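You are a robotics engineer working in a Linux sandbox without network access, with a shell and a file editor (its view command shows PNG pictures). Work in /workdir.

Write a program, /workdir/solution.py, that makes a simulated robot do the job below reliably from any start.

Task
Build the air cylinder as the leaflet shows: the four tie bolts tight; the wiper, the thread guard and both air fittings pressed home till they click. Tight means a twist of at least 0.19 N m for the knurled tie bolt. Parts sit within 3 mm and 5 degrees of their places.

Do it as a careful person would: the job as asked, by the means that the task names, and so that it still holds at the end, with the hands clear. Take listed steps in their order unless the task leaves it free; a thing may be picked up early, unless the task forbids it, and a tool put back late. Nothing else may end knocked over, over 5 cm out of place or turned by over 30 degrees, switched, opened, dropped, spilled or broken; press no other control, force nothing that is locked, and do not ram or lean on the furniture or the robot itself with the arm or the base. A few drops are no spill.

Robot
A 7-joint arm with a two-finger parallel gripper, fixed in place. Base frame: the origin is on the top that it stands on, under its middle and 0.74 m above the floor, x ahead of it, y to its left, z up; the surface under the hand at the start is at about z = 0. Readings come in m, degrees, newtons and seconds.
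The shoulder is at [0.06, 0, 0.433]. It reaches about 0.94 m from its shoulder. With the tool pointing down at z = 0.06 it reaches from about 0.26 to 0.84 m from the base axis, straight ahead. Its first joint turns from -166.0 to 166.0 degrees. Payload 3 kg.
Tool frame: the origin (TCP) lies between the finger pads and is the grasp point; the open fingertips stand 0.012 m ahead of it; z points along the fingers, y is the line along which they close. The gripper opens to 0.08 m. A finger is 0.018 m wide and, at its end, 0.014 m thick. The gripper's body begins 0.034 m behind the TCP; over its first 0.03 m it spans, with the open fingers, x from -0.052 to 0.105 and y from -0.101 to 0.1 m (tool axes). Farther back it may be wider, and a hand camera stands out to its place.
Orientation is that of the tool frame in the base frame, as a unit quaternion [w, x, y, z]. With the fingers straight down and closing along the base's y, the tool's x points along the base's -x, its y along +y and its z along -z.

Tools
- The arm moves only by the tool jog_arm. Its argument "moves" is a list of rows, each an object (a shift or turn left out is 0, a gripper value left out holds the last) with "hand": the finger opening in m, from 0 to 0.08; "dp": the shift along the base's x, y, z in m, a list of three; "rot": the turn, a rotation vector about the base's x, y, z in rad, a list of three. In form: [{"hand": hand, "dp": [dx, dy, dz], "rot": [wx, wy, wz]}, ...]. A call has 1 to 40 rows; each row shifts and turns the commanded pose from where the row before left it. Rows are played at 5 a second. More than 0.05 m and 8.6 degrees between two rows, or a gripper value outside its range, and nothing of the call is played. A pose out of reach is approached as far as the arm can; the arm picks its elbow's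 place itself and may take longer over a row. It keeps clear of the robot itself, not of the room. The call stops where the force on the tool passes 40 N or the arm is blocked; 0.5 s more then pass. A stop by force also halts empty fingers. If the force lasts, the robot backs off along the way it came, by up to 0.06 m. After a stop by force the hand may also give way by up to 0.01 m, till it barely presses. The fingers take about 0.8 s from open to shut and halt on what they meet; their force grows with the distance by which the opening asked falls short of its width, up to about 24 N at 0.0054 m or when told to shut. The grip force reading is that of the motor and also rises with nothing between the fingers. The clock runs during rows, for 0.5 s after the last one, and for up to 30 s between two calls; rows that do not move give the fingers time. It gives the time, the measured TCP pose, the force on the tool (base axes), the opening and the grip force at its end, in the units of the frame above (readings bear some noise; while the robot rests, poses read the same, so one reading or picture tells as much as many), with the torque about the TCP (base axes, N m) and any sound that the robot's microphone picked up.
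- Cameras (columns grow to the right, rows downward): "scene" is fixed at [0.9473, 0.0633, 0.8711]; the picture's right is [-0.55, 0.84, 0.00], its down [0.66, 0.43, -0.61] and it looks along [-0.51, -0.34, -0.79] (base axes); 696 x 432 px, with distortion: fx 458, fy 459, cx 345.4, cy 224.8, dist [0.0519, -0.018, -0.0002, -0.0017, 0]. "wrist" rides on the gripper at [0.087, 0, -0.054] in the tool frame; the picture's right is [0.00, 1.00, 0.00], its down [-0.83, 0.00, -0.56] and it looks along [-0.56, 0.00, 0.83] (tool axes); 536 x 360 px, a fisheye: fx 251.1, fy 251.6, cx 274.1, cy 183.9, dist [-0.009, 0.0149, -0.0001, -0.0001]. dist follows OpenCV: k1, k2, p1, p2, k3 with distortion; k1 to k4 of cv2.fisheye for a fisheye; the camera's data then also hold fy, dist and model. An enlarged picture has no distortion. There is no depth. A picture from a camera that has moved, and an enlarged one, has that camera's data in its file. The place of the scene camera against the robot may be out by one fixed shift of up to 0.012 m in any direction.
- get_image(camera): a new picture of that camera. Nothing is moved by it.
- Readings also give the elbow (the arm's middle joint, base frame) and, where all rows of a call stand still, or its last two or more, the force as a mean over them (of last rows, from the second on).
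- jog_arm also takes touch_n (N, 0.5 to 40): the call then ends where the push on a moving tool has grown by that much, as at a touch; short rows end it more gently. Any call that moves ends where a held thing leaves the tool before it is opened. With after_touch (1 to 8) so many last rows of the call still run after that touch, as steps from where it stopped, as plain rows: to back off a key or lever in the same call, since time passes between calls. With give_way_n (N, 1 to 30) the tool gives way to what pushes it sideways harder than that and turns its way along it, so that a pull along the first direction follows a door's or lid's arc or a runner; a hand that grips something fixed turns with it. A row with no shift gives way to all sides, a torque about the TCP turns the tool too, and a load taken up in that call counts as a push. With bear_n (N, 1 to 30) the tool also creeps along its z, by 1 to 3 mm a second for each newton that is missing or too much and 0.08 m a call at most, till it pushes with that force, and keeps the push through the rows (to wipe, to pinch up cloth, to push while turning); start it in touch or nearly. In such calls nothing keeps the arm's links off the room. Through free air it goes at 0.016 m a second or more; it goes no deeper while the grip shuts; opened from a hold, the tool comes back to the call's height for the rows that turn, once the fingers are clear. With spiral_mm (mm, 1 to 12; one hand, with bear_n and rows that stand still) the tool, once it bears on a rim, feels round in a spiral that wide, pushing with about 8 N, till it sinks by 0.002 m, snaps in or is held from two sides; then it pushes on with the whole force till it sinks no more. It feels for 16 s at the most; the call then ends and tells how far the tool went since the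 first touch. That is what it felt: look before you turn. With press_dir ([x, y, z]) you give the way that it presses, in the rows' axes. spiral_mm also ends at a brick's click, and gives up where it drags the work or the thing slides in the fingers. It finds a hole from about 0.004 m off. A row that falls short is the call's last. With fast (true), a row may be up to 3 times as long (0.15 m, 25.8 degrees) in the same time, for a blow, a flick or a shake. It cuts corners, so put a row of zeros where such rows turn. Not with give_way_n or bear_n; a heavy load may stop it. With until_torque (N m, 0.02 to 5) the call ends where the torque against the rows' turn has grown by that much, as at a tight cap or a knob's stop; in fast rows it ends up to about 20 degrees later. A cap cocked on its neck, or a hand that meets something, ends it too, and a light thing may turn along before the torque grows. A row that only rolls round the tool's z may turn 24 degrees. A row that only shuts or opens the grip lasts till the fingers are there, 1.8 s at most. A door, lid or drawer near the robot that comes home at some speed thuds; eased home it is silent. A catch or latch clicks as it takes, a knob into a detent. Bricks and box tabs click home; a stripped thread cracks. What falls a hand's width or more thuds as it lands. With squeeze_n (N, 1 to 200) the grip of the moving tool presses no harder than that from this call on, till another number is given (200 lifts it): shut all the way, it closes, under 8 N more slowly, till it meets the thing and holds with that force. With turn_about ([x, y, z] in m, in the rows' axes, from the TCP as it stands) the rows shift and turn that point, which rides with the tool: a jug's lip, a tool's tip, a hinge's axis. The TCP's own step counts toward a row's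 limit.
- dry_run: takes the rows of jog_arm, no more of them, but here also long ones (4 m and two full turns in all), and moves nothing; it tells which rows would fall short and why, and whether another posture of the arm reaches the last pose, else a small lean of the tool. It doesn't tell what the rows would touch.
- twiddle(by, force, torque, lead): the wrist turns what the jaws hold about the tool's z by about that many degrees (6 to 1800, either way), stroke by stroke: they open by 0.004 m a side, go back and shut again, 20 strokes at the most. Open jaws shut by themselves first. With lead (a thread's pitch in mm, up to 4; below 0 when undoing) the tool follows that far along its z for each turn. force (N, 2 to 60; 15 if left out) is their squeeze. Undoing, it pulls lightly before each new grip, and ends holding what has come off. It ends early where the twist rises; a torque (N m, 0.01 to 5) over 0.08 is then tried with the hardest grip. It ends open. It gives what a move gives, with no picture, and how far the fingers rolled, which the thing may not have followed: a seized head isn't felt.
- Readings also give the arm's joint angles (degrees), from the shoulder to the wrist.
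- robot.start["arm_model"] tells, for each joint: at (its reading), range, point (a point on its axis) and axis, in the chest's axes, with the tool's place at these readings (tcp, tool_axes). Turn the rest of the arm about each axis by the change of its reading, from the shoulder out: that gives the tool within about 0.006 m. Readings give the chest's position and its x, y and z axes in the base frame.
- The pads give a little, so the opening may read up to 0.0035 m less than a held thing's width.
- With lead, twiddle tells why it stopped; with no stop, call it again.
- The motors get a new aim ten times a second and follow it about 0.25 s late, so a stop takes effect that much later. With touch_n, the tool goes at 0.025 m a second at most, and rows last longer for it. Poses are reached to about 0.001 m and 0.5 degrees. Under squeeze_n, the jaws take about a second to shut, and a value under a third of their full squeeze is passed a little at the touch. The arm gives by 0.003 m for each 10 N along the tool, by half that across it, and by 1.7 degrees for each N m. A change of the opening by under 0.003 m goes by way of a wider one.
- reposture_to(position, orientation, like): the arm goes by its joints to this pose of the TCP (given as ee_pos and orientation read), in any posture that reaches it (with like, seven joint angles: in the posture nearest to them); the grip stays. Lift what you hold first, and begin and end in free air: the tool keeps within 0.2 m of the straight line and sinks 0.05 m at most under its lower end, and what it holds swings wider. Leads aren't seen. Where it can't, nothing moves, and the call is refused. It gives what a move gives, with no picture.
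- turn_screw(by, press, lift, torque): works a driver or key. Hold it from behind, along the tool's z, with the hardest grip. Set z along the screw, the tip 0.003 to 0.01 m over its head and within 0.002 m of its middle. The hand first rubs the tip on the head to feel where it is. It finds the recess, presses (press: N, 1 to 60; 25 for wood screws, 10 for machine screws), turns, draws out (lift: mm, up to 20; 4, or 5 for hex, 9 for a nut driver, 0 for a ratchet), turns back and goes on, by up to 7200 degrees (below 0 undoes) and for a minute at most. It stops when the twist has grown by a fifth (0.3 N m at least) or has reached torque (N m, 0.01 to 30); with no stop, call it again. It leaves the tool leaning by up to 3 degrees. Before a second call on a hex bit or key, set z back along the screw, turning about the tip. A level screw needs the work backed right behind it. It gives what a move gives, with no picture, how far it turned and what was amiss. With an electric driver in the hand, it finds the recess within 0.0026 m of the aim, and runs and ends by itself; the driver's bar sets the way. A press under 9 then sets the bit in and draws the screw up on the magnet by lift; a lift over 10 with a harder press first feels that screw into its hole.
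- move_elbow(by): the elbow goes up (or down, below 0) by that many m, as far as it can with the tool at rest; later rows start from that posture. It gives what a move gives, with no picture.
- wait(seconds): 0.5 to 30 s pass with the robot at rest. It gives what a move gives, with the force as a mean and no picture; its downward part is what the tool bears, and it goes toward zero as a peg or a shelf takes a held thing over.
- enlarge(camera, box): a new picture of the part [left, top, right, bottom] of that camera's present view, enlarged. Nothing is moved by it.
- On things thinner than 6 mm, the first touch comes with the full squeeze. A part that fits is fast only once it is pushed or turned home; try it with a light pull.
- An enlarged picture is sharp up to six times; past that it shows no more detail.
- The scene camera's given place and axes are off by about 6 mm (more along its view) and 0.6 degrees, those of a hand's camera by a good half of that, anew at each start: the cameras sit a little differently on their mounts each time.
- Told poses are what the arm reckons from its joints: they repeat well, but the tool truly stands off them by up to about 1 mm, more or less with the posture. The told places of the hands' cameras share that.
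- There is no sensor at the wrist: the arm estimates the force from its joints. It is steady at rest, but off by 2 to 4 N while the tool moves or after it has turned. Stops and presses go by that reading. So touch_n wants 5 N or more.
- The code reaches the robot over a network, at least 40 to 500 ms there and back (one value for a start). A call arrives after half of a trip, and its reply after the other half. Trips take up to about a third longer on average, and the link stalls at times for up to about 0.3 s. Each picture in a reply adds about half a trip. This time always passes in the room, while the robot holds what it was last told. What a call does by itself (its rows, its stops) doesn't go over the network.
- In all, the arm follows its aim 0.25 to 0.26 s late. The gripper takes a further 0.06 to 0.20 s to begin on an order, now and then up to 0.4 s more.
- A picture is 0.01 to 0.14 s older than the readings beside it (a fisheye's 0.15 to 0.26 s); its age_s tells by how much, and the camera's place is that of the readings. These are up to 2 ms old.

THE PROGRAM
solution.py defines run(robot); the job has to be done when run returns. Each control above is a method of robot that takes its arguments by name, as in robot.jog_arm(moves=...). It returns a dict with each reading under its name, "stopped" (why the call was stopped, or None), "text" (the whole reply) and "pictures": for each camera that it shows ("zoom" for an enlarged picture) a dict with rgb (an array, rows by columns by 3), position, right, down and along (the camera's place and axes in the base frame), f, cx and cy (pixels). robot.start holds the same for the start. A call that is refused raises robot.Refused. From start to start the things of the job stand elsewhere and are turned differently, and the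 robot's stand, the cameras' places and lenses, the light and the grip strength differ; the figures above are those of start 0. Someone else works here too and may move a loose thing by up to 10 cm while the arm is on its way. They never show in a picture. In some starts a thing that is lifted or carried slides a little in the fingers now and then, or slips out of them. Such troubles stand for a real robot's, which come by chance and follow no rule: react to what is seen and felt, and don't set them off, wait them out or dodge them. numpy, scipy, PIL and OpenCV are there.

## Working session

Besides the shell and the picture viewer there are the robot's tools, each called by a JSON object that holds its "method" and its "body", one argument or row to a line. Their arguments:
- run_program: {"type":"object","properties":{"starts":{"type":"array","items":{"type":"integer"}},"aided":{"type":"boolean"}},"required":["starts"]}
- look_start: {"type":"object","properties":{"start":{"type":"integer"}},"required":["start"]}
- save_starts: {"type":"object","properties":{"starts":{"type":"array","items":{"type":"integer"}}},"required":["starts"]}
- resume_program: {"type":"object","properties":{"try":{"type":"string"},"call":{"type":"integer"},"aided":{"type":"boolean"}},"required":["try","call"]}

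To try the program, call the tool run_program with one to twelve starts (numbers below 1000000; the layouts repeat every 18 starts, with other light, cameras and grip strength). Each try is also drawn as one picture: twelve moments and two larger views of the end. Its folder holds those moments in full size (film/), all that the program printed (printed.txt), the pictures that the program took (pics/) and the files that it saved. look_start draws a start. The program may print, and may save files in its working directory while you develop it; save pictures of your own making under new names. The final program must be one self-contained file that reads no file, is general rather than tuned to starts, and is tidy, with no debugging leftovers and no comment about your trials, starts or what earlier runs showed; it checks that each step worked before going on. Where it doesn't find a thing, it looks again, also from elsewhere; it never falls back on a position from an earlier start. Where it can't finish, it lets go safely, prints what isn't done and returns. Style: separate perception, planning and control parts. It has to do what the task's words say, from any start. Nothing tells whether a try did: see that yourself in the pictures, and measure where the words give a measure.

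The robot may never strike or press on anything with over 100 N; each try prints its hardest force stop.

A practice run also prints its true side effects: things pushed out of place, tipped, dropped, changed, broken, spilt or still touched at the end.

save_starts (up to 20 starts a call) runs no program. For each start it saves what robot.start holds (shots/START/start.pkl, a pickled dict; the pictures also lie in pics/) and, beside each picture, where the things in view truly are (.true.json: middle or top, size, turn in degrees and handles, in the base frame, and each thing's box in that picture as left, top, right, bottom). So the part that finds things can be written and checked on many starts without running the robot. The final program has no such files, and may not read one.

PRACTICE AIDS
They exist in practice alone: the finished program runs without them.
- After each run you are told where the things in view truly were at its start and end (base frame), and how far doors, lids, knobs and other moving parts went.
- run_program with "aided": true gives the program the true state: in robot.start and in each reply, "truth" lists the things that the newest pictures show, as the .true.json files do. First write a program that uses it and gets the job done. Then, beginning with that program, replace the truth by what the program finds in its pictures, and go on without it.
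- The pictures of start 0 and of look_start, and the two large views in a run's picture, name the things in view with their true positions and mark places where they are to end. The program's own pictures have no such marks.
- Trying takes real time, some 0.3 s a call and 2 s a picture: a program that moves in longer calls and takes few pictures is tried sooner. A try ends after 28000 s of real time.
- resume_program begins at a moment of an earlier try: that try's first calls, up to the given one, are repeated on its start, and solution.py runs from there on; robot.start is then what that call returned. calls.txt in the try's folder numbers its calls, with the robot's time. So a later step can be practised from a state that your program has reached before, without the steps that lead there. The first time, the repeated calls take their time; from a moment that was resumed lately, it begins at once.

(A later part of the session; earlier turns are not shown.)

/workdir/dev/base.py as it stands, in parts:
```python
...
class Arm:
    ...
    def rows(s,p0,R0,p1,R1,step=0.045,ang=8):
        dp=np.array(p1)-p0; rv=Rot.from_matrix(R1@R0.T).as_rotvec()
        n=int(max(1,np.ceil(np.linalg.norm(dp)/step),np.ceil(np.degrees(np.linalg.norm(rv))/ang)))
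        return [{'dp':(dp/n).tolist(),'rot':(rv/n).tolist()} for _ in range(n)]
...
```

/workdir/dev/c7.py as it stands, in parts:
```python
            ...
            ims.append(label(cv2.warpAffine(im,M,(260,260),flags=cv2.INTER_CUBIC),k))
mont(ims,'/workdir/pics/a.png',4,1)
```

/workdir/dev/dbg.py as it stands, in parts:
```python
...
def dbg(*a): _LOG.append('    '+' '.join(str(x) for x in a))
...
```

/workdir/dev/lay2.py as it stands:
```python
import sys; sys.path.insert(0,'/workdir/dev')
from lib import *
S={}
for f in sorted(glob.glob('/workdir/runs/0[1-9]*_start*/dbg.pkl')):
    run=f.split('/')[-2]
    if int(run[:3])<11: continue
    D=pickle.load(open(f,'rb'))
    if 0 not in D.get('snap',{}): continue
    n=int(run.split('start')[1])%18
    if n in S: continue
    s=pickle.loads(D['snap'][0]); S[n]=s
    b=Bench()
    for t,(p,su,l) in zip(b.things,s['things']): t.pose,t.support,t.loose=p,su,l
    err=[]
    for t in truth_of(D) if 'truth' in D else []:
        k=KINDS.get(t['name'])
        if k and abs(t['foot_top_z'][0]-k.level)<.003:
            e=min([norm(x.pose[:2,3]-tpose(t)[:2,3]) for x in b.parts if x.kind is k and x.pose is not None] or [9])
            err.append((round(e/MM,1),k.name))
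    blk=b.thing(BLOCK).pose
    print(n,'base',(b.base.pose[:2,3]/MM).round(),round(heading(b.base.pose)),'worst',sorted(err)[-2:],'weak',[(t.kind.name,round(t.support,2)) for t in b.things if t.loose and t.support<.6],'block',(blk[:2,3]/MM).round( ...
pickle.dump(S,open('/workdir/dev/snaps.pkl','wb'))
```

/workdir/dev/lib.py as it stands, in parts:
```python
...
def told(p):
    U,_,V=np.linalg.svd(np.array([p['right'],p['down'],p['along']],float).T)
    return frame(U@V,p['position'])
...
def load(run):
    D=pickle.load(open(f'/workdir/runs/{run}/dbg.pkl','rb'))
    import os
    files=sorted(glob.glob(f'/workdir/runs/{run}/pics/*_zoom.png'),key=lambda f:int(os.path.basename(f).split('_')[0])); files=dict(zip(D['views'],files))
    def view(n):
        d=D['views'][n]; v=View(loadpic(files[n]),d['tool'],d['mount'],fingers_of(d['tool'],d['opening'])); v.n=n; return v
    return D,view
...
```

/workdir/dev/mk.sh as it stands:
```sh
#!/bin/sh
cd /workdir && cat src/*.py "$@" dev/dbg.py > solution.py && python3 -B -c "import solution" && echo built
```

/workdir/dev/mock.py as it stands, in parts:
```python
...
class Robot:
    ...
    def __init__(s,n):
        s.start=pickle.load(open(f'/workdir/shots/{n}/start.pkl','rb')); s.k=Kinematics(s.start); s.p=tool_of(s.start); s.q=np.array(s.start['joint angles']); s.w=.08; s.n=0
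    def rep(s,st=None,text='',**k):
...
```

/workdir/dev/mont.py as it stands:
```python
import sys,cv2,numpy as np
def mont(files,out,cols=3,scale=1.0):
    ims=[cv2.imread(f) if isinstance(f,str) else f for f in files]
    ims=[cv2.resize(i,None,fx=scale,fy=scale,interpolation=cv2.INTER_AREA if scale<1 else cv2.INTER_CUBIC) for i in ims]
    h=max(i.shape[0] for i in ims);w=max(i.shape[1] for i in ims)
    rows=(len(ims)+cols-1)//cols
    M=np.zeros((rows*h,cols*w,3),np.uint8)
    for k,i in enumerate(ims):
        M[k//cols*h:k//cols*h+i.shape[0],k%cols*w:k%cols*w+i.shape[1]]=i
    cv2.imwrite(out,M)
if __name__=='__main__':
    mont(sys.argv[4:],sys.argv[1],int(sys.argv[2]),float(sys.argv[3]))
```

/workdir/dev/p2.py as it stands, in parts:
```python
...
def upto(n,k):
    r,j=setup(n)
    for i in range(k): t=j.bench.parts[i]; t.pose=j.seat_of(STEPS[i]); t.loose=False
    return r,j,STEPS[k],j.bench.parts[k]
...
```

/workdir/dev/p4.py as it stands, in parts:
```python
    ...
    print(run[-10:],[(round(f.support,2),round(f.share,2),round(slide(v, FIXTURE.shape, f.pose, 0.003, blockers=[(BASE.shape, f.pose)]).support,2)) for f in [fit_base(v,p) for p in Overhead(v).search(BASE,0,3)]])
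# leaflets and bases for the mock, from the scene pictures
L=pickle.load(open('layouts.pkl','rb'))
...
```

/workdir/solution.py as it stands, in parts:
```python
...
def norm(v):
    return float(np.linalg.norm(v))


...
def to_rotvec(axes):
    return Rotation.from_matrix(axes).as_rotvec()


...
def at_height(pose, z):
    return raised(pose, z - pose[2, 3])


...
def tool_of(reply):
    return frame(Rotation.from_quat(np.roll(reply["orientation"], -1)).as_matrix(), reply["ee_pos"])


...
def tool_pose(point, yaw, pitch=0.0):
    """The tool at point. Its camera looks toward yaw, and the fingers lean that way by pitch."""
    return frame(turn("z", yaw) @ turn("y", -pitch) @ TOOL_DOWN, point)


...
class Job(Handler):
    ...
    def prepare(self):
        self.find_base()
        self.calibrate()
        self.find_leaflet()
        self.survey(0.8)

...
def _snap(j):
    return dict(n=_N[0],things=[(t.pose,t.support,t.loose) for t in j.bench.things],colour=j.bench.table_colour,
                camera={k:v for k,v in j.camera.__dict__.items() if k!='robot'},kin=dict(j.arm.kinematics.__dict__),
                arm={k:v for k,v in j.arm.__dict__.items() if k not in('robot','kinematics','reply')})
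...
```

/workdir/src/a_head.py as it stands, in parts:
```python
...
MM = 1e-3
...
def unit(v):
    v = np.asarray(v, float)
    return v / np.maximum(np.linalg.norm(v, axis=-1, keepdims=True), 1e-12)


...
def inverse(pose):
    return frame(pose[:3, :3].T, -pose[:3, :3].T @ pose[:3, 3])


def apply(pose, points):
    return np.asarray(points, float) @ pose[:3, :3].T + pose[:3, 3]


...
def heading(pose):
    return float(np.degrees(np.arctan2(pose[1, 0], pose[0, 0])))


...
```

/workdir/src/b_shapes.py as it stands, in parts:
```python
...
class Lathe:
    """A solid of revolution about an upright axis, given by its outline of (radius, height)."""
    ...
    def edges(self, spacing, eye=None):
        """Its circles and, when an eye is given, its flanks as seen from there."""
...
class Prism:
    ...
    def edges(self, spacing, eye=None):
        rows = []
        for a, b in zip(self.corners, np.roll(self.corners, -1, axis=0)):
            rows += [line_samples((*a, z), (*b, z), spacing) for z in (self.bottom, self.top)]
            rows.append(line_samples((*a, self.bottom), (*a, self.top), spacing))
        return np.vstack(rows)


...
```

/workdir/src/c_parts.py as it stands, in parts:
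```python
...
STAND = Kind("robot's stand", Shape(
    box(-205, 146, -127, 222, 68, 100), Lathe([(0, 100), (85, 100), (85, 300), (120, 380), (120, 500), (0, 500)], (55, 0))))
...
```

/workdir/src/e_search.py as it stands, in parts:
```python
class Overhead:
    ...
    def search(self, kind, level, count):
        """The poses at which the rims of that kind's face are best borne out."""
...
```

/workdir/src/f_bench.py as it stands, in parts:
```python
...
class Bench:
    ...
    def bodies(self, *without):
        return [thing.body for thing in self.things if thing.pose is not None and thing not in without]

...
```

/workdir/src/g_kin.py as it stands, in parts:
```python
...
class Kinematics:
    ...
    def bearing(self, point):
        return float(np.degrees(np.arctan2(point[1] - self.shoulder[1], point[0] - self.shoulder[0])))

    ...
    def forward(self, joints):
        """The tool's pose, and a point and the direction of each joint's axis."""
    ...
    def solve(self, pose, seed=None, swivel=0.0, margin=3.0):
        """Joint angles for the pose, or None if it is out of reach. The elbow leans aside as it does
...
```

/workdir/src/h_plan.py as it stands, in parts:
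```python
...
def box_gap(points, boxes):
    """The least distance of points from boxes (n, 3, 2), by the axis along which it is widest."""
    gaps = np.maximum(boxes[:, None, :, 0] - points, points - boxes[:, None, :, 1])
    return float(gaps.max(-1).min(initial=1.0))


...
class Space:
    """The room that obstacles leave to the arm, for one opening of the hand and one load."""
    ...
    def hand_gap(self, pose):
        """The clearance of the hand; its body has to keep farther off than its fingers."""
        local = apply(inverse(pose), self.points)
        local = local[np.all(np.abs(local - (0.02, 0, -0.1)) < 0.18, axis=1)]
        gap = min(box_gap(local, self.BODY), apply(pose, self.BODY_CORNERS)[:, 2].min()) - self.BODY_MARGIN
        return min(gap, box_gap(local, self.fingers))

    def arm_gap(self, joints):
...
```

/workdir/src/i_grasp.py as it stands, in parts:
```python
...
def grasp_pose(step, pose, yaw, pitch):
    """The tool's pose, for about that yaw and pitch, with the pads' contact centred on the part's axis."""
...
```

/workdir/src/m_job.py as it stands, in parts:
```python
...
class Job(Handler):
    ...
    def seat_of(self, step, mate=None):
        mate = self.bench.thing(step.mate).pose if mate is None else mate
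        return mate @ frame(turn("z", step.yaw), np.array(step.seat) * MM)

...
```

View /workdir/runs/011_start4/film.png

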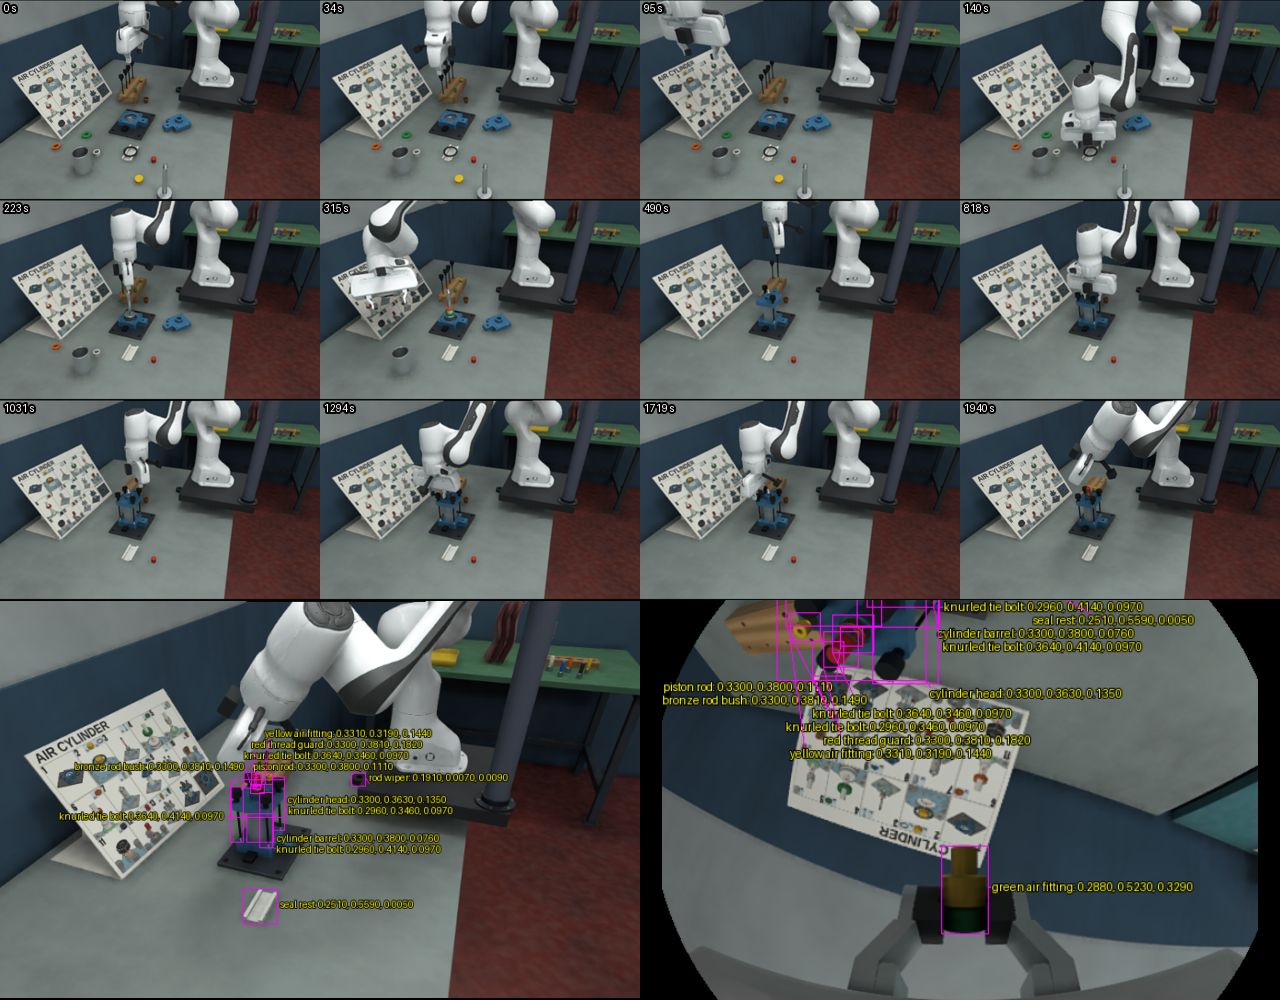

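```bash
cd /workdir && cat > dev/pole.py <<'E'
from lib import *
ims=[]
for n in (4,0,10,6):
    s=pickle.load(open(f'/workdir/shots/{n}/start.pkl','rb')); p=s['pictures']['scene']; T=inverse(told(p))
    K=np.array([[p['f'],0,p['cx']],[0,p.get('fy',p['f']),p['cy']],[0,0,1]])
    im=cv2.resize((255*(p['rgb'][...,::-1]/255.)**.7).astype(np.uint8),None,fx=1.2,fy=1.2,interpolation=cv2.INTER_CUBIC)
    pts=np.vstack([Lathe([(0,100),(33,100),(33,300),(33,500),(0,500)],(-160,180)).edges(12)[:,:3]*MM,STAND.shape.solids[0].edges(20)[:,:3]*MM])
    uv=cv2.projectPoints(apply(T,pts),np.zeros(3),np.zeros(3),K,np.array(p['dist'],float))[0][:,0]
    for u,v in uv*1.2: 
        if abs(u)<3000 and abs(v)<3000: cv2.circle(im,(int(u),int(v)),1,(0,255,0),-1)
    ims.append(im)
cv2.imwrite('/workdir/pics/a.png',np.vstack([np.hstack(ims[:2]),np.hstack(ims[2:])]))
E
cd dev && python3 pole.py
```

```text
(no output)
```

View /workdir/pics/a.png

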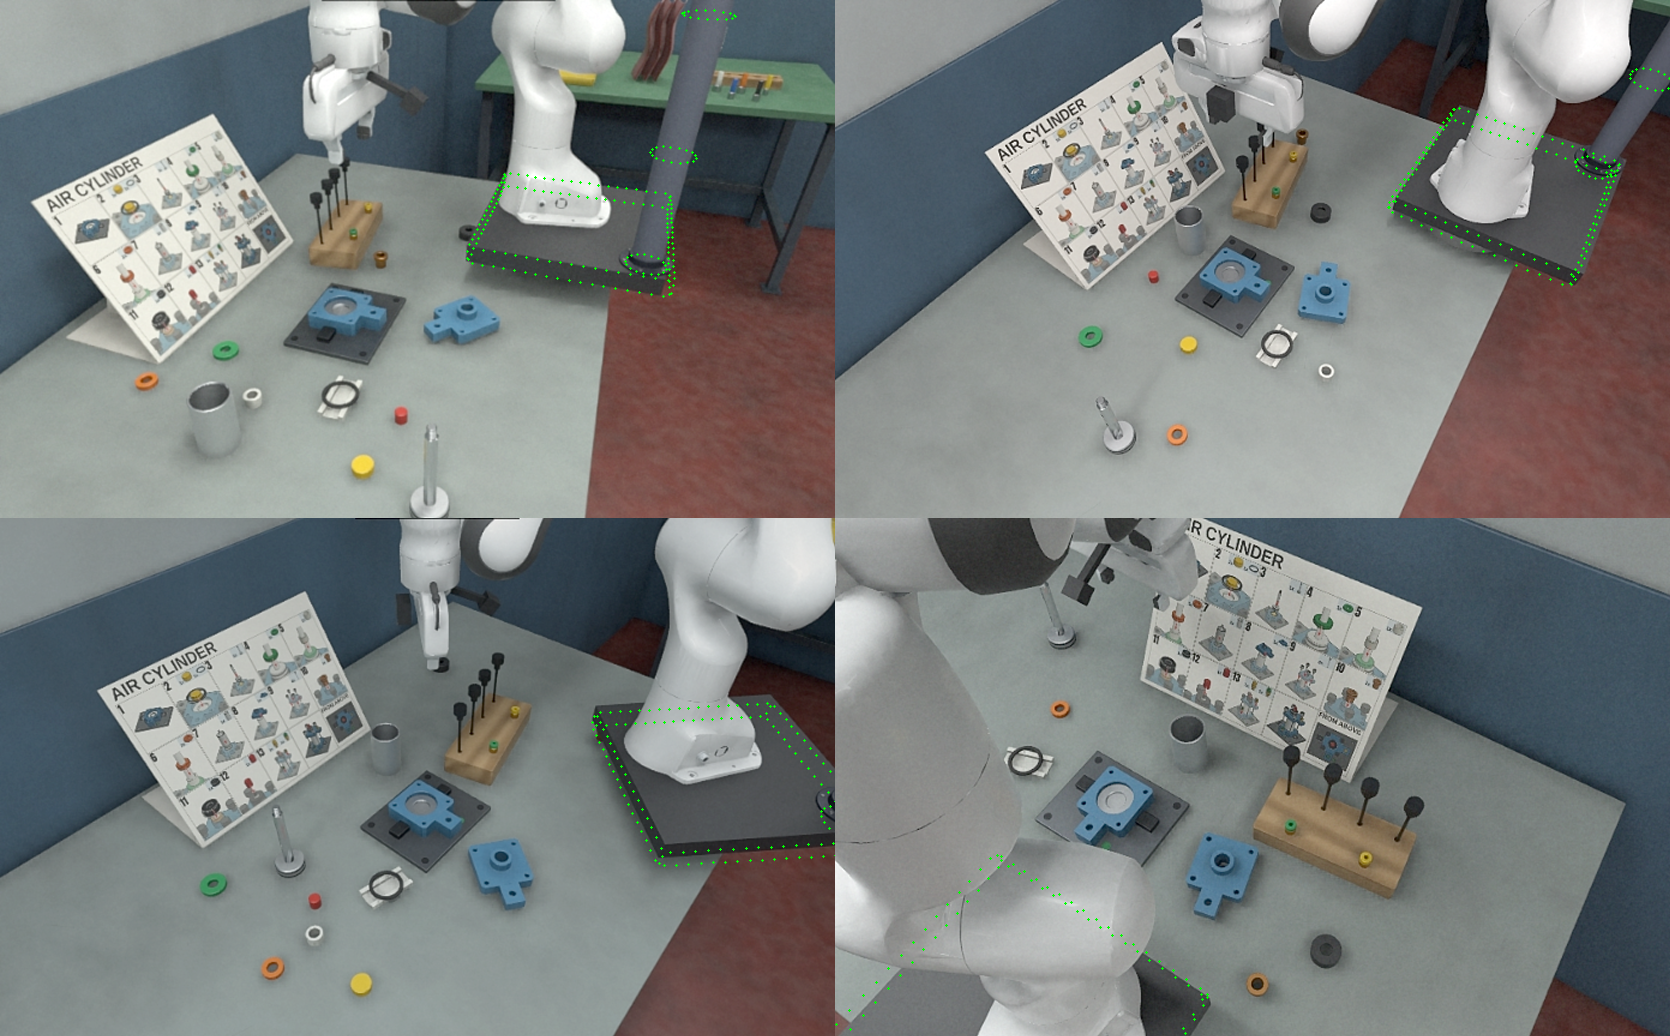

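```bash
cd /workdir && cat > dev/g2.py <<'E'
from p2 import *
rng=np.random.default_rng(0)
def selfgap(k,q):
    tool,P,A=k.forward(q); sh,el,wr=P[0],P[3],P[4]; fl=apply(tool,(0,0,-.207)); bul=wr+.075*A[5]
    seg=lambda a,b:a+np.linspace(0,1,12)[:,None]*(b-a)
    up=np.vstack([seg(sh,P[2]),seg(el-.06*A[3],el+.06*A[3])]); lo=np.vstack([seg(el,wr),seg(wr,fl),seg(wr,bul),seg(bul,bul+.2*unit(el-wr))])
    hand=apply(tool,Space.BODY_CORNERS)
    pole=lambda p:np.hypot(p[:,0]+.16,p[:,1]-.18).min()-.027
    col=lambda p:(np.hypot(p[:,0]-.06,p[:,1])-np.where(p[:,2]>.33,.11,.075)+np.maximum(p[:,2]-.45,0)).min()
    plate=lambda p:box_gap(p,np.array([[(-.205,.146),(-.127,.222),(.068,.1)]]))
    return min(pole(up)-.065,pole(lo)-.06,col(lo)-.055,plate(lo)-.055,col(hand),plate(hand))
for n in sorted(L):
    r,j,st,th=upto(n,16); k=j.arm.kinematics; seat=j.seat_of(st); h=heading(j.bench.base.pose)
    sp=Space(k,j.bench.bodies(th),.023); out=[]
    for p in (33,37,41,45,-55,-60,-66,-75):
        o=''
        for y in range(-45,46,15):
            g=grasp_pose(st,seat,h+y+(180 if p>0 else 0),p); hg=sp.hand_gap(g)
            if hg<-.003: o+=' .'; continue
            best=-1
            for i in range(10):
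                b=k.bearing(g[:3,3]-.2*g[:3,2]); sw=rng.uniform(-70,70)
                q=k.solve(g,[b-sw*.8,30,sw,140,rng.uniform(-130,130),20,rng.uniform(-200,110)])
                if q is not None and sp.arm_gap(q)>0: best=max(best,selfgap(k,q))
            o+=' -' if best<0 else '%2d'%min(best*100,9)
        out.append(f'{p}:{o}')
    print('%2d'%n,' | '.join(out),flush=True)
for p in (28,33,37,41,45,50,-50,-55,-60,-66,-75): print(p,[round(sp.hand_gap(grasp_pose(st,seat,h+y+(180 if p>0 else 0),p))/MM) for y in range(-60,61,15)])
E
cd dev && time python3 g2.py
```

```text
 0 33: . . . . . . . | 37: . . 9 9 9 . . | 41: . 9 9 9 9 9 . | 45: 9 9 9 9 9 7 - | -55: 9 9 9 9 9 9 - | -60: 9 9 9 9 9 9 - | -66: 9 9 9 9 9 9 9 | -75: 9 9 9 9 9 9 1
 1 33: . . . . . . . | 37: . . 9 0 9 . . | 41: . - 9 4 9 9 . | 45: 9 9 9 9 9 8 8 | -55: 9 9 9 9 6 8 8 | -60: 9 9 9 9 7 3 6 | -66: 9 9 9 9 7 6 6 | -75: 9 9 9 7 4 5 4
 2 33: . . . . . . . | 37: . . . . 1 . . | 41: . . . . 0 . . | 45: . . . . . . . | -55: - . . . . . . | -60: 0 . . . . . . | -66: 0 . . . . . . | -75: 0 . . . . . .
 4 33: . . . . . . . | 37: . . 7 5 5 . . | 41: . 7 7 5 4 5 . | 45: 9 7 7 5 3 4 4 | -55: 9 7 6 5 4 1 1 | -60: 9 8 6 5 3 1 0 | -66: 9 8 6 5 3 0 . | -75: 9 8 6 3 3 - .
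 6 33: . . . . . . . | 37: . . - . - . . | 41: . . . . . - . | 45: . . . . . . . | -55: . . . . . . . | -60: . . . . . . . | -66: . . . . . . . | -75: . . . . . . .
 7 33: . . . . . . . | 37: . . 2 1 - . . | 41: . 1 1 1 1 0 . | 45: 2 2 0 1 1 0 - | -55: 1 2 . 1 . . . | -60: 1 2 . 0 . . . | -66: 2 2 . 0 . . . | -75: 2 2 . - . . .
10 33: . . . . . . . | 37: . . 7 8 9 . . | 41: . 9 9 8 9 9 . | 45: 9 9 9 7 8 8 - | -55: 9 9 8 7 8 9 - | -60: 9 9 8 7 7 7 7 | -66: 9 9 9 7 7 7 6 | -75: 9 9 9 7 6 6 5
11 33: . . . . . . . | 37: . . 2 1 1 . . | 41: . 1 1 1 1 0 . | 45: 1 2 0 1 1 0 - | -55: 1 2 . 1 . . . | -60: 1 2 . 0 . . . | -66: 2 2 . 0 . . . | -75: 2 2 . - . . .
13 33: . . . . . . . | 37: . . 1 1 - . . | 41: . 2 1 1 1 1 . | 45: 4 2 1 0 0 1 0 | -55: 4 2 1 0 . . . | -60: 5 2 1 0 . . . | -66: 5 3 1 0 . . . | -75: 5 3 1 0 . . .
14 33: . . . . . . . | 37: . . 2 1 - . . | 41: . 1 1 1 1 0 . | 45: 2 2 0 1 1 0 - | -55: 1 2 . 1 . . . | -60: 1 2 . 0 . . . | -66: 2 2 . 0 . . . | -75: 2 2 . - . . .
15 33: . . . . . . . | 37: . . 6 5 5 . . | 41: . - 6 5 4 4 . | 45: 9 7 7 5 3 4 - | -55: 9 7 7 5 4 1 1 | -60: 9 8 6 5 3 1 - | -66: 9 8 5 5 3 0 . | -75: 9 8 6 2 3 - .
17 33: . . . . . . . | 37: . . 6 3 6 . . | 41: . 4 9 6 6 - . | 45: 7 9 8 4 5 - - | -55: 7 5 4 3 3 2 - | -60: 9 6 4 2 2 1 0 | -66: 8 6 5 3 2 0 - | -75: 9 7 4 3 1 - -
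28 [-25, -16, -10, -9, -8, -9, -10, -20, -33]
33 [-19, -10, -7, -6, -3, -6, -7, -16, -30]
37 [-14, -6, -4, -2, 0, -2, -4, -11, -28]
41 [-10, -3, -2, 0, 2, 0, -2, -6, -23]
45 [-8, -2, 1, 2, 2, 2, 1, -2, -17]
50 [-6, -6, -6, -6, -6, -6, -6, -6, -10]
-50 [-4, -3, -5, -3, 2, -3, -5, -3, -10]
-55 [-1, 1, 2, 1, 2, 1, 2, 1, -3]
-60 [1, 2, 2, 2, 2, 2, 2, 2, 1]
-66 [2, 2, 2, 2, 2, 2, 2, 2, 2]
-75 [-3, -2, 2, 2, 2, 2, 2, -2, -3]
real	0m23.502s
user	0m22.767s
sys	0m0.804s
```

```bash
cd /workdir && python3 -c "
import pickle
print([pickle.load(open(f'shots/{n}/start.pkl','rb'))['ee_pos'] for n in (4,13)])"
cat > dev/x_probe.py <<'E'
def _run(robot):
    p=np.array(robot.start['ee_pos'])
    if norm(p-[0.2765, 0.4148, 0.3568])>.003:
        j=Job(robot); j.prepare(); _MISC['snap']={0:_pickle.dumps(_snap(j))}; return
    r=robot._r; here=tool_of(r.start); out=[]
    def probe(name,pose,d,n=38):
        top=at_height(pose,.25); rows=[]
        for a,b in ((here,top),(top,pose)): rows.append({"dp":(b-a)[:3,3].tolist(),"rot":to_rotvec(b[:3,:3]@a[:3,:3].T).tolist()})
        rows+=[{"dp":(np.array(d)*MM).tolist()}]*n
        try: t=r.dry_run(moves=rows); t={k:v for k,v in t.items() if k!='pictures'}
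        except r.Refused as e: t={'text':'REFUSED '+str(e)}
        out.append((name,pose,d,t))
    # yaw y: the tool's +x (camera side) points to y+180
    for yaw in (0,90,179,-90,45,-45,135):
        for z in (0.0,0.02,0.04,0.05,0.06,0.065,0.07):
            ext={0:102,90:110,179:102,-90:52,45:95,-45:95,135:95}[yaw]
            probe(f'y-edge yaw{yaw} z{z}',tool_pose((0.02,.222+(ext+25)*MM,z),yaw),(0,-1.5,0))
    for z in (-0.01,-0.02,-0.03,-0.04,-0.05):
        for yaw in (0,179,-90,90): probe(f'y-edge yaw{yaw} z{z}',tool_pose((0.02,.222+({0:102,90:110,179:102,-90:52}[yaw]+25)*MM,z),yaw),(0,-1.5,0))
    for yaw,ext in ((0,110),(90,102),(-90,102)): probe(f'x-edge yaw{yaw}',tool_pose((.146+(ext+25)*MM,.2,.02),yaw),(-1,0,0))
    for y in (.262,.27,.28,.3,.31,.32):
        for yaw in (0,90,-90): probe(f'top yaw{yaw} y{y}',tool_pose((0.02,y,.09),yaw),(0,0,-1.5))
    for dx in (10,20,25,30,35,40,60,80,90,100): probe(f'corner bump dx{dx}',tool_pose((.146+dx*MM,.222+.075,.025),-90),(0,-1.5,0))
    for dx in (10,20,25,30,40,80): probe(f'corner cam dx{dx}',tool_pose((.146+dx*MM,.222+.135,.025),90),(0,-3,0))
    _MISC['probe']=out
E
dev/mk.sh && cat dev/x_probe.py >> solution.py
```

```text
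[[0.2765, 0.4148, 0.3568], [0.1363, 0.4646, 0.3409]]
built
```

{"method": "run_program", "body": {
  "starts": [3,5,8,9,12,16,4],
  "aided": true
}}

```text
start 3: the program ran to its end; ended at 97 s after 44 calls; force stops 0; side effects: none; picture: runs/012_start3/film.png
truly, at the start (base frame, m): barrel seal middle [0.28, 0.506, 0.012], turned -105.0 degrees; yellow end stop middle [0.193, 0.373, 0.007], turned 66.0 degrees; cylinder barrel middle [0.448, 0.533, 0.045], turned -180.0 degrees; piston rod middle [0.515, 0.664, 0.075], turned -62.0 degrees; sensor ring middle [0.415, 0.645, 0.005], turned -3.0 degrees; stroke spacer middle [0.484, 0.321, 0.009], turned 133.0 degrees; bumper ring middle [0.185, 0.633, 0.005], turned 137.0 degrees; cylinder head middle [0.468, 0.227, 0.021], turned -3.0 degrees; bronze rod bush middle [0.179, 0.261, 0.014], turned -71.0 degrees; knurled tie bolt middle [0.438, 0.131, 0.077], turned -92.0 degrees; knurled tie bolt middle [0.435, 0.068, 0.077], turned -92.0 degrees; knurled tie bolt middle [0.434, 0.011, 0.077], turned -92.0 degrees; knurled tie bolt middle [0.431, -0.052, 0.077], turned -92.0 degrees; rod wiper middle [0.61, -0.015, 0.009], turned -60.0 degrees; red thread guard middle [0.156, 0.447, 0.01], turned 180.0 degrees; green air fitting middle [0.377, 0.102, 0.045], turned -92.0 degrees
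truly, at the end (base frame, m): barrel seal middle [0.28, 0.506, 0.012], turned -105.0 degrees; yellow end stop middle [0.193, 0.373, 0.007], turned 66.0 degrees; cylinder barrel middle [0.448, 0.533, 0.045], turned -180.0 degrees; piston rod middle [0.515, 0.664, 0.075], turned -62.0 degrees; sensor ring middle [0.415, 0.645, 0.005], turned -3.0 degrees; stroke spacer middle [0.484, 0.321, 0.009], turned 133.0 degrees; bumper ring middle [0.185, 0.633, 0.005], turned 137.0 degrees; cylinder head middle [0.468, 0.227, 0.021], turned -3.0 degrees; bronze rod bush middle [0.179, 0.261, 0.014], turned -71.0 degrees; knurled tie bolt middle [0.438, 0.131, 0.077], turned -92.0 degrees; knurled tie bolt middle [0.435, 0.068, 0.077], turned -92.0 degrees; knurled tie bolt middle [0.434, 0.011, 0.077], turned -92.0 degrees; knurled tie bolt middle [0.431, -0.052, 0.077], turned -92.0 degrees; rod wiper middle [0.61, -0.015, 0.009], turned -60.0 degrees; red thread guard middle [0.156, 0.447, 0.01], turned 180.0 degrees; green air fitting middle [0.377, 0.102, 0.045], turned -92.0 degrees

start 5: the program ran to its end; ended at 77 s after 44 calls; force stops 0; side effects: none; picture: runs/012_start5/film.png
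truly, at the start (base frame, m): barrel seal middle [0.601, 0.15, 0.012], turned -112.0 degrees; yellow end stop middle [0.297, -0.102, 0.007], turned -81.0 degrees; cylinder barrel middle [0.34, 0.183, 0.045], turned 166.0 degrees; piston rod middle [0.717, 0.118, 0.075], turned 25.0 degrees; sensor ring middle [0.495, -0.146, 0.005], turned -10.0 degrees; stroke spacer middle [0.321, 0.047, 0.009], turned -172.0 degrees; bumper ring middle [0.736, 0.228, 0.005], turned 10.0 degrees; cylinder head middle [0.197, -0.056, 0.021], turned -138.0 degrees; bronze rod bush middle [0.152, -0.248, 0.014], turned 111.0 degrees; knurled tie bolt middle [0.392, -0.308, 0.077], turned -151.0 degrees; knurled tie bolt middle [0.337, -0.338, 0.077], turned -151.0 degrees; knurled tie bolt middle [0.287, -0.367, 0.077], turned -151.0 degrees; knurled tie bolt middle [0.232, -0.396, 0.077], turned -151.0 degrees; rod wiper middle [0.311, -0.534, 0.009], turned -144.0 degrees; red thread guard middle [0.609, -0.077, 0.01], turned 93.0 degrees; green air fitting middle [0.335, -0.271, 0.045], turned -151.0 degrees
truly, at the end (base frame, m): barrel seal middle [0.601, 0.15, 0.012], turned -112.0 degrees; yellow end stop middle [0.297, -0.102, 0.007], turned -81.0 degrees; cylinder barrel middle [0.34, 0.183, 0.045], turned 166.0 degrees; piston rod middle [0.717, 0.118, 0.075], turned 25.0 degrees; sensor ring middle [0.495, -0.146, 0.005], turned -10.0 degrees; stroke spacer middle [0.321, 0.047, 0.009], turned -172.0 degrees; bumper ring middle [0.736, 0.228, 0.005], turned 10.0 degrees; cylinder head middle [0.197, -0.056, 0.021], turned -138.0 degrees; bronze rod bush middle [0.152, -0.248, 0.014], turned 111.0 degrees; knurled tie bolt middle [0.392, -0.308, 0.077], turned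 -151.0 degrees; knurled tie bolt middle [0.337, -0.338, 0.077], turned -151.0 degrees; knurled tie bolt middle [0.287, -0.367, 0.077], turned -151.0 degrees; knurled tie bolt middle [0.232, -0.396, 0.077], turned -151.0 degrees; rod wiper middle [0.311, -0.534, 0.009], turned -144.0 degrees; red thread guard middle [0.609, -0.077, 0.01], turned 93.0 degrees; green air fitting middle [0.335, -0.271, 0.045], turned -151.0 degrees

start 8: the program ran to its end; ended at 90 s after 44 calls; force stops 0; side effects: none; picture: runs/012_start8/film.png
truly, at the start (base frame, m): barrel seal middle [0.26, 0.508, 0.012], turned -95.0 degrees; yellow end stop middle [0.131, 0.323, 0.007], turned -155.0 degrees; cylinder barrel middle [0.354, 0.648, 0.045], turned 46.0 degrees; piston rod middle [0.576, 0.678, 0.075], turned 86.0 degrees; sensor ring middle [0.264, 0.673, 0.005], turned 86.0 degrees; stroke spacer middle [0.19, 0.278, 0.009], turned 161.0 degrees; bumper ring middle [0.084, 0.485, 0.005], turned 34.0 degrees; cylinder head middle [0.197, 0.102, 0.021], turned -107.0 degrees; bronze rod bush middle [0.311, 0.21, 0.014], turned 64.0 degrees; knurled tie bolt middle [0.462, 0.066, 0.077], turned -102.0 degrees; knurled tie bolt middle [0.448, 0.005, 0.077], turned -102.0 degrees; knurled tie bolt middle [0.437, -0.051, 0.077], turned -102.0 degrees; knurled tie bolt middle [0.423, -0.113, 0.077], turned -102.0 degrees; rod wiper middle [0.595, 0.036, 0.009], turned -25.0 degrees; red thread guard middle [0.333, 0.544, 0.01], turned -94.0 degrees; green air fitting middle [0.397, 0.048, 0.045], turned -102.0 degrees
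truly, at the end (base frame, m): barrel seal middle [0.26, 0.508, 0.012], turned -95.0 degrees; yellow end stop middle [0.131, 0.323, 0.007], turned -155.0 degrees; cylinder barrel middle [0.354, 0.648, 0.045], turned 46.0 degrees; piston rod middle [0.576, 0.678, 0.075], turned 86.0 degrees; sensor ring middle [0.264, 0.673, 0.005], turned 86.0 degrees; stroke spacer middle [0.19, 0.278, 0.009], turned 161.0 degrees; bumper ring middle [0.084, 0.485, 0.005], turned 34.0 degrees; cylinder head middle [0.197, 0.102, 0.021], turned -107.0 degrees; bronze rod bush middle [0.311, 0.21, 0.014], turned 64.0 degrees; knurled tie bolt middle [0.462, 0.066, 0.077], turned -102.0 degrees; knurled tie bolt middle [0.448, 0.005, 0.077], turned -102.0 degrees; red thread guard middle [0.333, 0.544, 0.01], turned -94.0 degrees; green air fitting middle [0.397, 0.048, 0.045], turned -102.0 degrees

start 9: the program ran to its end; ended at 84 s after 44 calls; force stops 0; side effects: none; picture: runs/012_start9/film.png
truly, at the start (base frame, m): barrel seal middle [0.615, -0.123, 0.012], turned 176.0 degrees; yellow end stop middle [0.445, -0.073, 0.007], turned 125.0 degrees; cylinder barrel middle [0.619, -0.292, 0.045], turned 84.0 degrees; piston rod middle [0.846, -0.297, 0.075], turned 168.0 degrees; sensor ring middle [0.368, -0.073, 0.005], turned 5.0 degrees; stroke spacer middle [0.646, -0.219, 0.009], turned -156.0 degrees; bumper ring middle [0.702, -0.174, 0.005], turned 92.0 degrees; cylinder head middle [0.242, -0.115, 0.021], turned -122.0 degrees; bronze rod bush middle [0.187, -0.258, 0.014], turned -141.0 degrees; knurled tie bolt middle [0.199, -0.405, 0.077], turned 180.0 degrees; knurled tie bolt middle [0.136, -0.404, 0.077], turned 180.0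 degrees; knurled tie bolt middle [0.079, -0.405, 0.077], turned 180.0 degrees; knurled tie bolt middle [0.016, -0.404, 0.077], turned 180.0 degrees; rod wiper middle [0.278, -0.326, 0.009], turned -121.0 degrees; red thread guard middle [0.766, -0.071, 0.01], turned -99.0 degrees; green air fitting middle [0.168, -0.345, 0.045], turned 180.0 degrees
truly, at the end (base frame, m): barrel seal middle [0.615, -0.123, 0.012], turned 176.0 degrees; yellow end stop middle [0.445, -0.073, 0.007], turned 125.0 degrees; cylinder barrel middle [0.619, -0.292, 0.045], turned 84.0 degrees; piston rod middle [0.846, -0.297, 0.075], turned 168.0 degrees; sensor ring middle [0.368, -0.073, 0.005], turned 5.0 degrees; stroke spacer middle [0.646, -0.219, 0.009], turned -156.0 degrees; bumper ring middle [0.702, -0.174, 0.005], turned 92.0 degrees; cylinder head middle [0.242, -0.115, 0.021], turned -122.0 degrees; bronze rod bush middle [0.187, -0.258, 0.014], turned -141.0 degrees; knurled tie bolt middle [0.199, -0.405, 0.077], turned 180.0 degrees; knurled tie bolt middle [0.136, -0.404, 0.077], turned 180.0 degrees; knurled tie bolt middle [0.079, -0.405, 0.077], turned 180.0 degrees; knurled tie bolt middle [0.016, -0.404, 0.077], turned 180.0 degrees; rod wiper middle [0.278, -0.326, 0.009], turned -121.0 degrees; red thread guard middle [0.766, -0.071, 0.01], turned -99.0 degrees; green air fitting middle [0.168, -0.345, 0.045], turned 180.0 degrees

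start 12: the program ran to its end; ended at 87 s after 44 calls; force stops 0; side effects: none; picture: runs/012_start12/film.png
truly, at the start (base frame, m): barrel seal middle [0.438, 0.246, 0.012], turned -140.0 degrees; yellow end stop middle [0.692, 0.072, 0.007], turned -159.0 degrees; cylinder barrel middle [0.641, 0.18, 0.045], turned 50.0 degrees; piston rod middle [0.663, 0.341, 0.075], turned -92.0 degrees; sensor ring middle [0.762, 0.221, 0.005], turned 110.0 degrees; stroke spacer middle [0.446, 0.347, 0.009], turned -107.0 degrees; bumper ring middle [0.576, 0.01, 0.005], turned -104.0 degrees; cylinder head middle [0.509, -0.102, 0.021], turned -141.0 degrees; bronze rod bush middle [0.295, -0.047, 0.014], turned -108.0 degrees; knurled tie bolt middle [0.373, -0.177, 0.077], turned -139.0 degrees; knurled tie bolt middle [0.325, -0.218, 0.077], turned -139.0 degrees; knurled tie bolt middle [0.282, -0.256, 0.077], turned -139.0 degrees; knurled tie bolt middle [0.234, -0.296, 0.077], turned -139.0 degrees; rod wiper middle [0.3, 0.056, 0.009], turned -70.0 degrees; red thread guard middle [0.847, 0.112, 0.01], turned 73.0 degrees; green air fitting middle [0.311, -0.152, 0.045], turned -139.0 degrees
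truly, at the end (base frame, m): barrel seal middle [0.438, 0.246, 0.012], turned -140.0 degrees; yellow end stop middle [0.692, 0.072, 0.007], turned -159.0 degrees; cylinder barrel middle [0.641, 0.18, 0.045], turned 50.0 degrees; piston rod middle [0.663, 0.341, 0.075], turned -92.0 degrees; sensor ring middle [0.762, 0.221, 0.005], turned 110.0 degrees; stroke spacer middle [0.446, 0.347, 0.009], turned -107.0 degrees; bumper ring middle [0.576, 0.01, 0.005], turned -104.0 degrees; cylinder head middle [0.509, -0.102, 0.021], turned -141.0 degrees; bronze rod bush middle [0.295, -0.047, 0.014], turned -108.0 degrees; knurled tie bolt middle [0.373, -0.177, 0.077], turned -139.0 degrees; knurled tie bolt middle [0.325, -0.218, 0.077], turned -139.0 degrees; knurled tie bolt middle [0.282, -0.256, 0.077], turned -139.0 degrees; knurled tie bolt middle [0.234, -0.296, 0.077], turned -139.0 degrees; rod wiper middle [0.3, 0.056, 0.009], turned -70.0 degrees; red thread guard middle [0.847, 0.112, 0.01], turned 73.0 degrees; green air fitting middle [0.311, -0.152, 0.045], turned -139.0 degrees

start 16: the program ran to its end; ended at 102 s after 44 calls; force stops 0; side effects: none; picture: runs/012_start16/film.png
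truly, at the start (base frame, m): barrel seal middle [0.109, 0.451, 0.012], turned -95.0 degrees; yellow end stop middle [0.315, 0.646, 0.007], turned -174.0 degrees; cylinder barrel middle [0.209, 0.718, 0.045], turned 90.0 degrees; piston rod middle [0.352, 0.577, 0.075], turned 161.0 degrees; sensor ring middle [0.433, 0.293, 0.005], turned -113.0 degrees; stroke spacer middle [0.562, 0.542, 0.009], turned 122.0 degrees; bumper ring middle [0.446, 0.423, 0.005], turned 65.0 degrees; cylinder head middle [0.247, 0.133, 0.021], turned -116.0 degrees; bronze rod bush middle [0.201, -0.043, 0.014], turned -127.0 degrees; knurled tie bolt middle [0.415, 0.121, 0.077], turned -90.0 degrees; knurled tie bolt middle [0.414, 0.058, 0.077], turned -90.0 degrees; knurled tie bolt middle [0.415, 0.001, 0.077], turned -90.0 degrees; knurled tie bolt middle [0.414, -0.062, 0.077], turned -90.0 degrees; rod wiper middle [0.333, -0.149, 0.009], turned -19.0 degrees; red thread guard middle [0.239, 0.598, 0.01], turned 18.0 degrees; green air fitting middle [0.355, 0.09, 0.045], turned -90.0 degrees
truly, at the end (base frame, m): barrel seal middle [0.109, 0.451, 0.012], turned -95.0 degrees; yellow end stop middle [0.315, 0.646, 0.007], turned -174.0 degrees; cylinder barrel middle [0.209, 0.718, 0.045], turned 90.0 degrees; piston rod middle [0.352, 0.577, 0.075], turned 161.0 degrees; sensor ring middle [0.433, 0.293, 0.005], turned -113.0 degrees; stroke spacer middle [0.562, 0.542, 0.009], turned 122.0 degrees; bumper ring middle [0.446, 0.423, 0.005], turned 65.0 degrees; cylinder head middle [0.247, 0.133, 0.021], turned -116.0 degrees; bronze rod bush middle [0.201, -0.043, 0.014], turned -127.0 degrees; knurled tie bolt middle [0.415, 0.121, 0.077], turned -90.0 degrees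; knurled tie bolt middle [0.414, 0.058, 0.077], turned -90.0 degrees; red thread guard middle [0.239, 0.598, 0.01], turned 18.0 degrees; green air fitting middle [0.355, 0.09, 0.045], turned -90.0 degrees

start 4: the program ran to its end; ended at 45 s after 106 calls; force stops 0; side effects: none; picture: runs/012_start4/film.png
truly, at the start (base frame, m): barrel seal middle [0.25, 0.558, 0.012], turned -88.0 degrees; yellow end stop middle [0.168, 0.667, 0.007], turned 170.0 degrees; cylinder barrel middle [0.375, 0.686, 0.045], turned 100.0 degrees; piston rod middle [0.065, 0.697, 0.075], turned 5.0 degrees; sensor ring middle [0.476, 0.52, 0.005], turned 53.0 degrees; stroke spacer middle [0.372, 0.605, 0.009], turned 93.0 degrees; bumper ring middle [0.548, 0.621, 0.005], turned -50.0 degrees; cylinder head middle [0.127, 0.333, 0.021], turned 50.0 degrees; bronze rod bush middle [0.331, 0.186, 0.014], turned -78.0 degrees; knurled tie bolt middle [0.454, 0.202, 0.077], turned -82.0 degrees; knurled tie bolt middle [0.461, 0.14, 0.077], turned -82.0 degrees; knurled tie bolt middle [0.47, 0.083, 0.077], turned -82.0 degrees; knurled tie bolt middle [0.477, 0.021, 0.077], turned -82.0 degrees; rod wiper middle [0.191, 0.007, 0.009], turned 0.0 degrees; red thread guard middle [0.15, 0.567, 0.01], turned 2.0 degrees; green air fitting middle [0.399, 0.164, 0.045], turned -82.0 degrees
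truly, at the end (base frame, m): barrel seal middle [0.25, 0.558, 0.012], turned -88.0 degrees; yellow end stop middle [0.168, 0.667, 0.007], turned 170.0 degrees; cylinder barrel middle [0.375, 0.686, 0.045], turned 100.0 degrees; piston rod middle [0.065, 0.697, 0.075], turned 5.0 degrees; sensor ring middle [0.476, 0.52, 0.005], turned 53.0 degrees; stroke spacer middle [0.372, 0.605, 0.009], turned 93.0 degrees; bumper ring middle [0.548, 0.621, 0.005], turned -50.0 degrees; cylinder head middle [0.127, 0.333, 0.021], turned 50.0 degrees; bronze rod bush middle [0.331, 0.186, 0.014], turned -78.0 degrees; knurled tie bolt middle [0.454, 0.202, 0.077], turned -82.0 degrees; knurled tie bolt middle [0.461, 0.14, 0.077], turned -82.0 degrees; knurled tie bolt middle [0.47, 0.083, 0.077], turned -82.0 degrees; knurled tie bolt middle [0.477, 0.021, 0.077], turned -82.0 degrees; rod wiper middle [0.191, 0.007, 0.009], turned 0.0 degrees; red thread guard middle [0.15, 0.567, 0.01], turned 2.0 degrees; green air fitting middle [0.399, 0.164, 0.045], turned -82.0 degrees
```

```bash
cd /workdir && python3 dev/lay2.py | tail -6 | sed 's/np.float64//g' && python3 - <<'E'
import pickle
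P=pickle.load(open('runs/012_start4/dbg.pkl','rb'))['probe']
for i in (1,8,69,70): print(P[i][0],list(P[i][3].keys()),P[i][3]['text'][:600])
E
```

```text
12 base [467.  71.] 135 worst [(1.7, 'tie bolt'), (2.8, 'piston rod')] weak [('seal rest', (0.55))] block [ 285. -213.] 41 green [ 310. -152.]
16 base [280. 330.] -180 worst [(1.7, 'tie bolt'), (1.9, 'red thread guard')] weak [('seal rest', (0.54))] block [385.  32.] 90 green [355.  90.]
3 base [330. 330.] -180 worst [(2.2, 'bumper ring'), (2.9, 'bronze rod bush')] weak [] block [405.  42.] 88 green [378. 102.]
5 base [431. -35.] 135 worst [(2.6, 'piston rod'), (2.8, 'tie bolt')] weak [('seal rest', 0.0)] block [ 297. -326.] 29 green [ 335. -271.]
8 base [331. 331.] 180 worst [(2.3, 'tie bolt'), (2.8, 'yellow end stop')] weak [('seal rest', (0.51))] block [415. -17.] 78 green [398.  49.]
9 base [ 430. -229.] 90 worst [(2.1, 'sensor ring'), (2.1, 'yellow end stop')] weak [('seal rest', 0.0)] block [ 109. -375.] 0 green [ 169. -344.]
y-edge yaw0 z0.02 ['stopped', 'text', 'would fall short', 'truth'] would fall short: row 25, 26, 27, 28, 29, 30, 31, 32, 33, 34, 35, 36, 37, 38, 39, 40 (row 25: the arm would meet the robot's body; short by 0.003 m and 0.0 degrees; no clear posture reaches the last pose from here; it does with the tool turned by [-30.0, 0.0, 0.0] degrees about the base axes)
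y-edge yaw90 z0.02 ['stopped', 'text', 'would fall short', 'truth'] would fall short: row 25, 26, 27, 28, 29, 30, 31, 32, 33, 34, 35, 36, 37, 38, 39, 40 (row 25: the arm would meet the robot's body; short by 0.004 m and 0.0 degrees; no clear posture reaches the last pose from here; it does with the tool turned by [-15.0, 0.0, 0.0] degrees about the base axes)
x-edge yaw0 ['stopped', 'text', 'would fall short', 'truth'] would fall short: row 29, 30, 31, 32, 33, 34, 35, 36, 37, 38, 39, 40 (row 29: the arm would meet the robot's body; short by 0.003 m and 0.0 degrees; no clear posture reaches the last pose from here; it does with the tool turned by [-11.0, 11.0, 0.0] degrees about the base axes)
x-edge yaw90 ['stopped', 'text', 'would fall short', 'truth'] would fall short: row 2, 3, 4, 5, 6, 7, 8, 9, 10, 11, 12, 13, 14, 15, 16, 17, 18, 19, 20, 21, 22, 23, 24, 25, 26, 27, 28, 29, 30, 31, 32, 33, 34, 35, 36, 37, 38, 39, 40 (row 2: joint 4 at its end (1 is at the shoulder); short by 0.154 m and 0.0 degrees; no clear posture reaches the last pose from here; it does with the tool turned by [0.0, 15.0, 0.0] degrees about the base axes)
```

```bash
cd /workdir && cat > dev/pr.py <<'E'
import pickle,re,sys,numpy as np
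P=pickle.load(open(f'runs/{sys.argv[1]}/dbg.pkl','rb'))['probe']
last=None
for name,pose,d,t in P:
    m=re.search(r'\(row (\d+): ([^;]*); short by ([\d.]+)',t['text']); d=np.array(d,float)
    k=' '.join(name.split()[:2])
    if k!=last: print('\n',k,end=': '); last=k
    tag=name.split()[-1]
    if not m: print(tag,'free',end=' | '); continue
    row,why,short=int(m[1]),m[2],float(m[3])*1000
    if row<3 or 'body' not in why: print(tag,'r%d'%row,why[:7],end=' | '); continue
    p=pose[:3,3]*1000+d*(row-2)-d/np.linalg.norm(d)*short-(146,222,100)
    print(tag,'%.1f'%p[np.argmax(abs(d))],end=' | ')
E
python3 dev/pr.py 012_start4
```

```text
 y-edge yaw0: z0.0 94.0 | z0.02 95.5 | z0.04 96.5 | z0.05 96.5 | z0.06 95.0 | z0.065 90.5 | z0.07 free | 
 y-edge yaw90: z0.0 104.5 | z0.02 104.5 | z0.04 99.0 | z0.05 92.5 | z0.06 free | z0.065 free | z0.07 free | 
 y-edge yaw179: z0.0 99.5 | z0.02 98.0 | z0.04 96.5 | z0.05 96.5 | z0.06 95.0 | z0.065 90.5 | z0.07 free | 
 y-edge yaw-90: z0.0 r1 the arm | z0.02 r1 the arm | z0.04 r1 the arm | z0.05 r1 the arm | z0.06 r1 the arm | z0.065 r1 the arm | z0.07 r1 the arm | 
 y-edge yaw45: z0.0 81.0 | z0.02 81.0 | z0.04 78.0 | z0.05 78.0 | z0.06 74.5 | z0.065 72.0 | z0.07 free | 
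 y-edge yaw-45: z0.0 79.0 | z0.02 79.0 | z0.04 79.0 | z0.05 78.0 | z0.06 75.0 | z0.065 73.0 | z0.07 66.0 | 
 y-edge yaw135: z0.0 80.5 | z0.02 81.0 | z0.04 77.5 | z0.05 77.5 | z0.06 74.5 | z0.065 71.5 | z0.07 free | 
 y-edge yaw0: z-0.01 92.5 | 
 y-edge yaw179: z-0.01 99.5 | 
 y-edge yaw-90: z-0.01 r1 the arm | 
 y-edge yaw90: z-0.01 91.0 | 
 y-edge yaw0: z-0.02 90.5 | 
 y-edge yaw179: z-0.02 99.5 | 
 y-edge yaw-90: z-0.02 r1 the arm | 
 y-edge yaw90: z-0.02 free | 
 y-edge yaw0: z-0.03 89.0 | 
 y-edge yaw179: z-0.03 99.5 | 
 y-edge yaw-90: z-0.03 r1 the arm | 
 y-edge yaw90: z-0.03 free | 
 y-edge yaw0: z-0.04 86.5 | 
 y-edge yaw179: z-0.04 98.5 | 
 y-edge yaw-90: z-0.04 r1 the arm | 
 y-edge yaw90: z-0.04 free | 
 y-edge yaw0: z-0.05 84.5 | 
 y-edge yaw179: z-0.05 92.5 | 
 y-edge yaw-90: z-0.05 r1 the arm | 
 y-edge yaw90: z-0.05 free | 
 x-edge yaw0: yaw0 111.0 | 
 x-edge yaw90: yaw90 r2 joint 4 | 
 x-edge yaw-90: yaw-90 102.0 | 
 top yaw0: y0.262 r1 the arm | 
 top yaw90: y0.262 r1 the arm | 
 top yaw-90: y0.262 r1 the arm | 
 top yaw0: y0.27 r1 the arm | 
 top yaw90: y0.27 r1 the arm | 
 top yaw-90: y0.27 r1 the arm | 
 top yaw0: y0.28 r1 the arm | 
 top yaw90: y0.28 r2 joint 4 | 
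 top yaw-90: y0.28 r1 the arm | 
 top yaw0: y0.3 -30.0 | 
 top yaw90: y0.3 -45.0 | 
 top yaw-90: y0.3 r1 the arm | 
 top yaw0: y0.31 -31.5 | 
 top yaw90: y0.31 -45.0 | 
 top yaw-90: y0.31 r1 the arm | 
 top yaw0: y0.32 free | 
 top yaw90: y0.32 -58.5 | 
 top yaw-90: y0.32 r1 the arm | 
 corner bump: dx10 r1 the arm | dx20 r1 the arm | dx25 r1 the arm | dx30 r1 the arm | dx35 r1 the arm | dx40 free | dx60 free | dx80 free | dx90 free | dx100 free | 
 corner cam: dx10 105.0 | dx20 free | dx25 free | dx30 free | dx40 free | dx80 free | 
```

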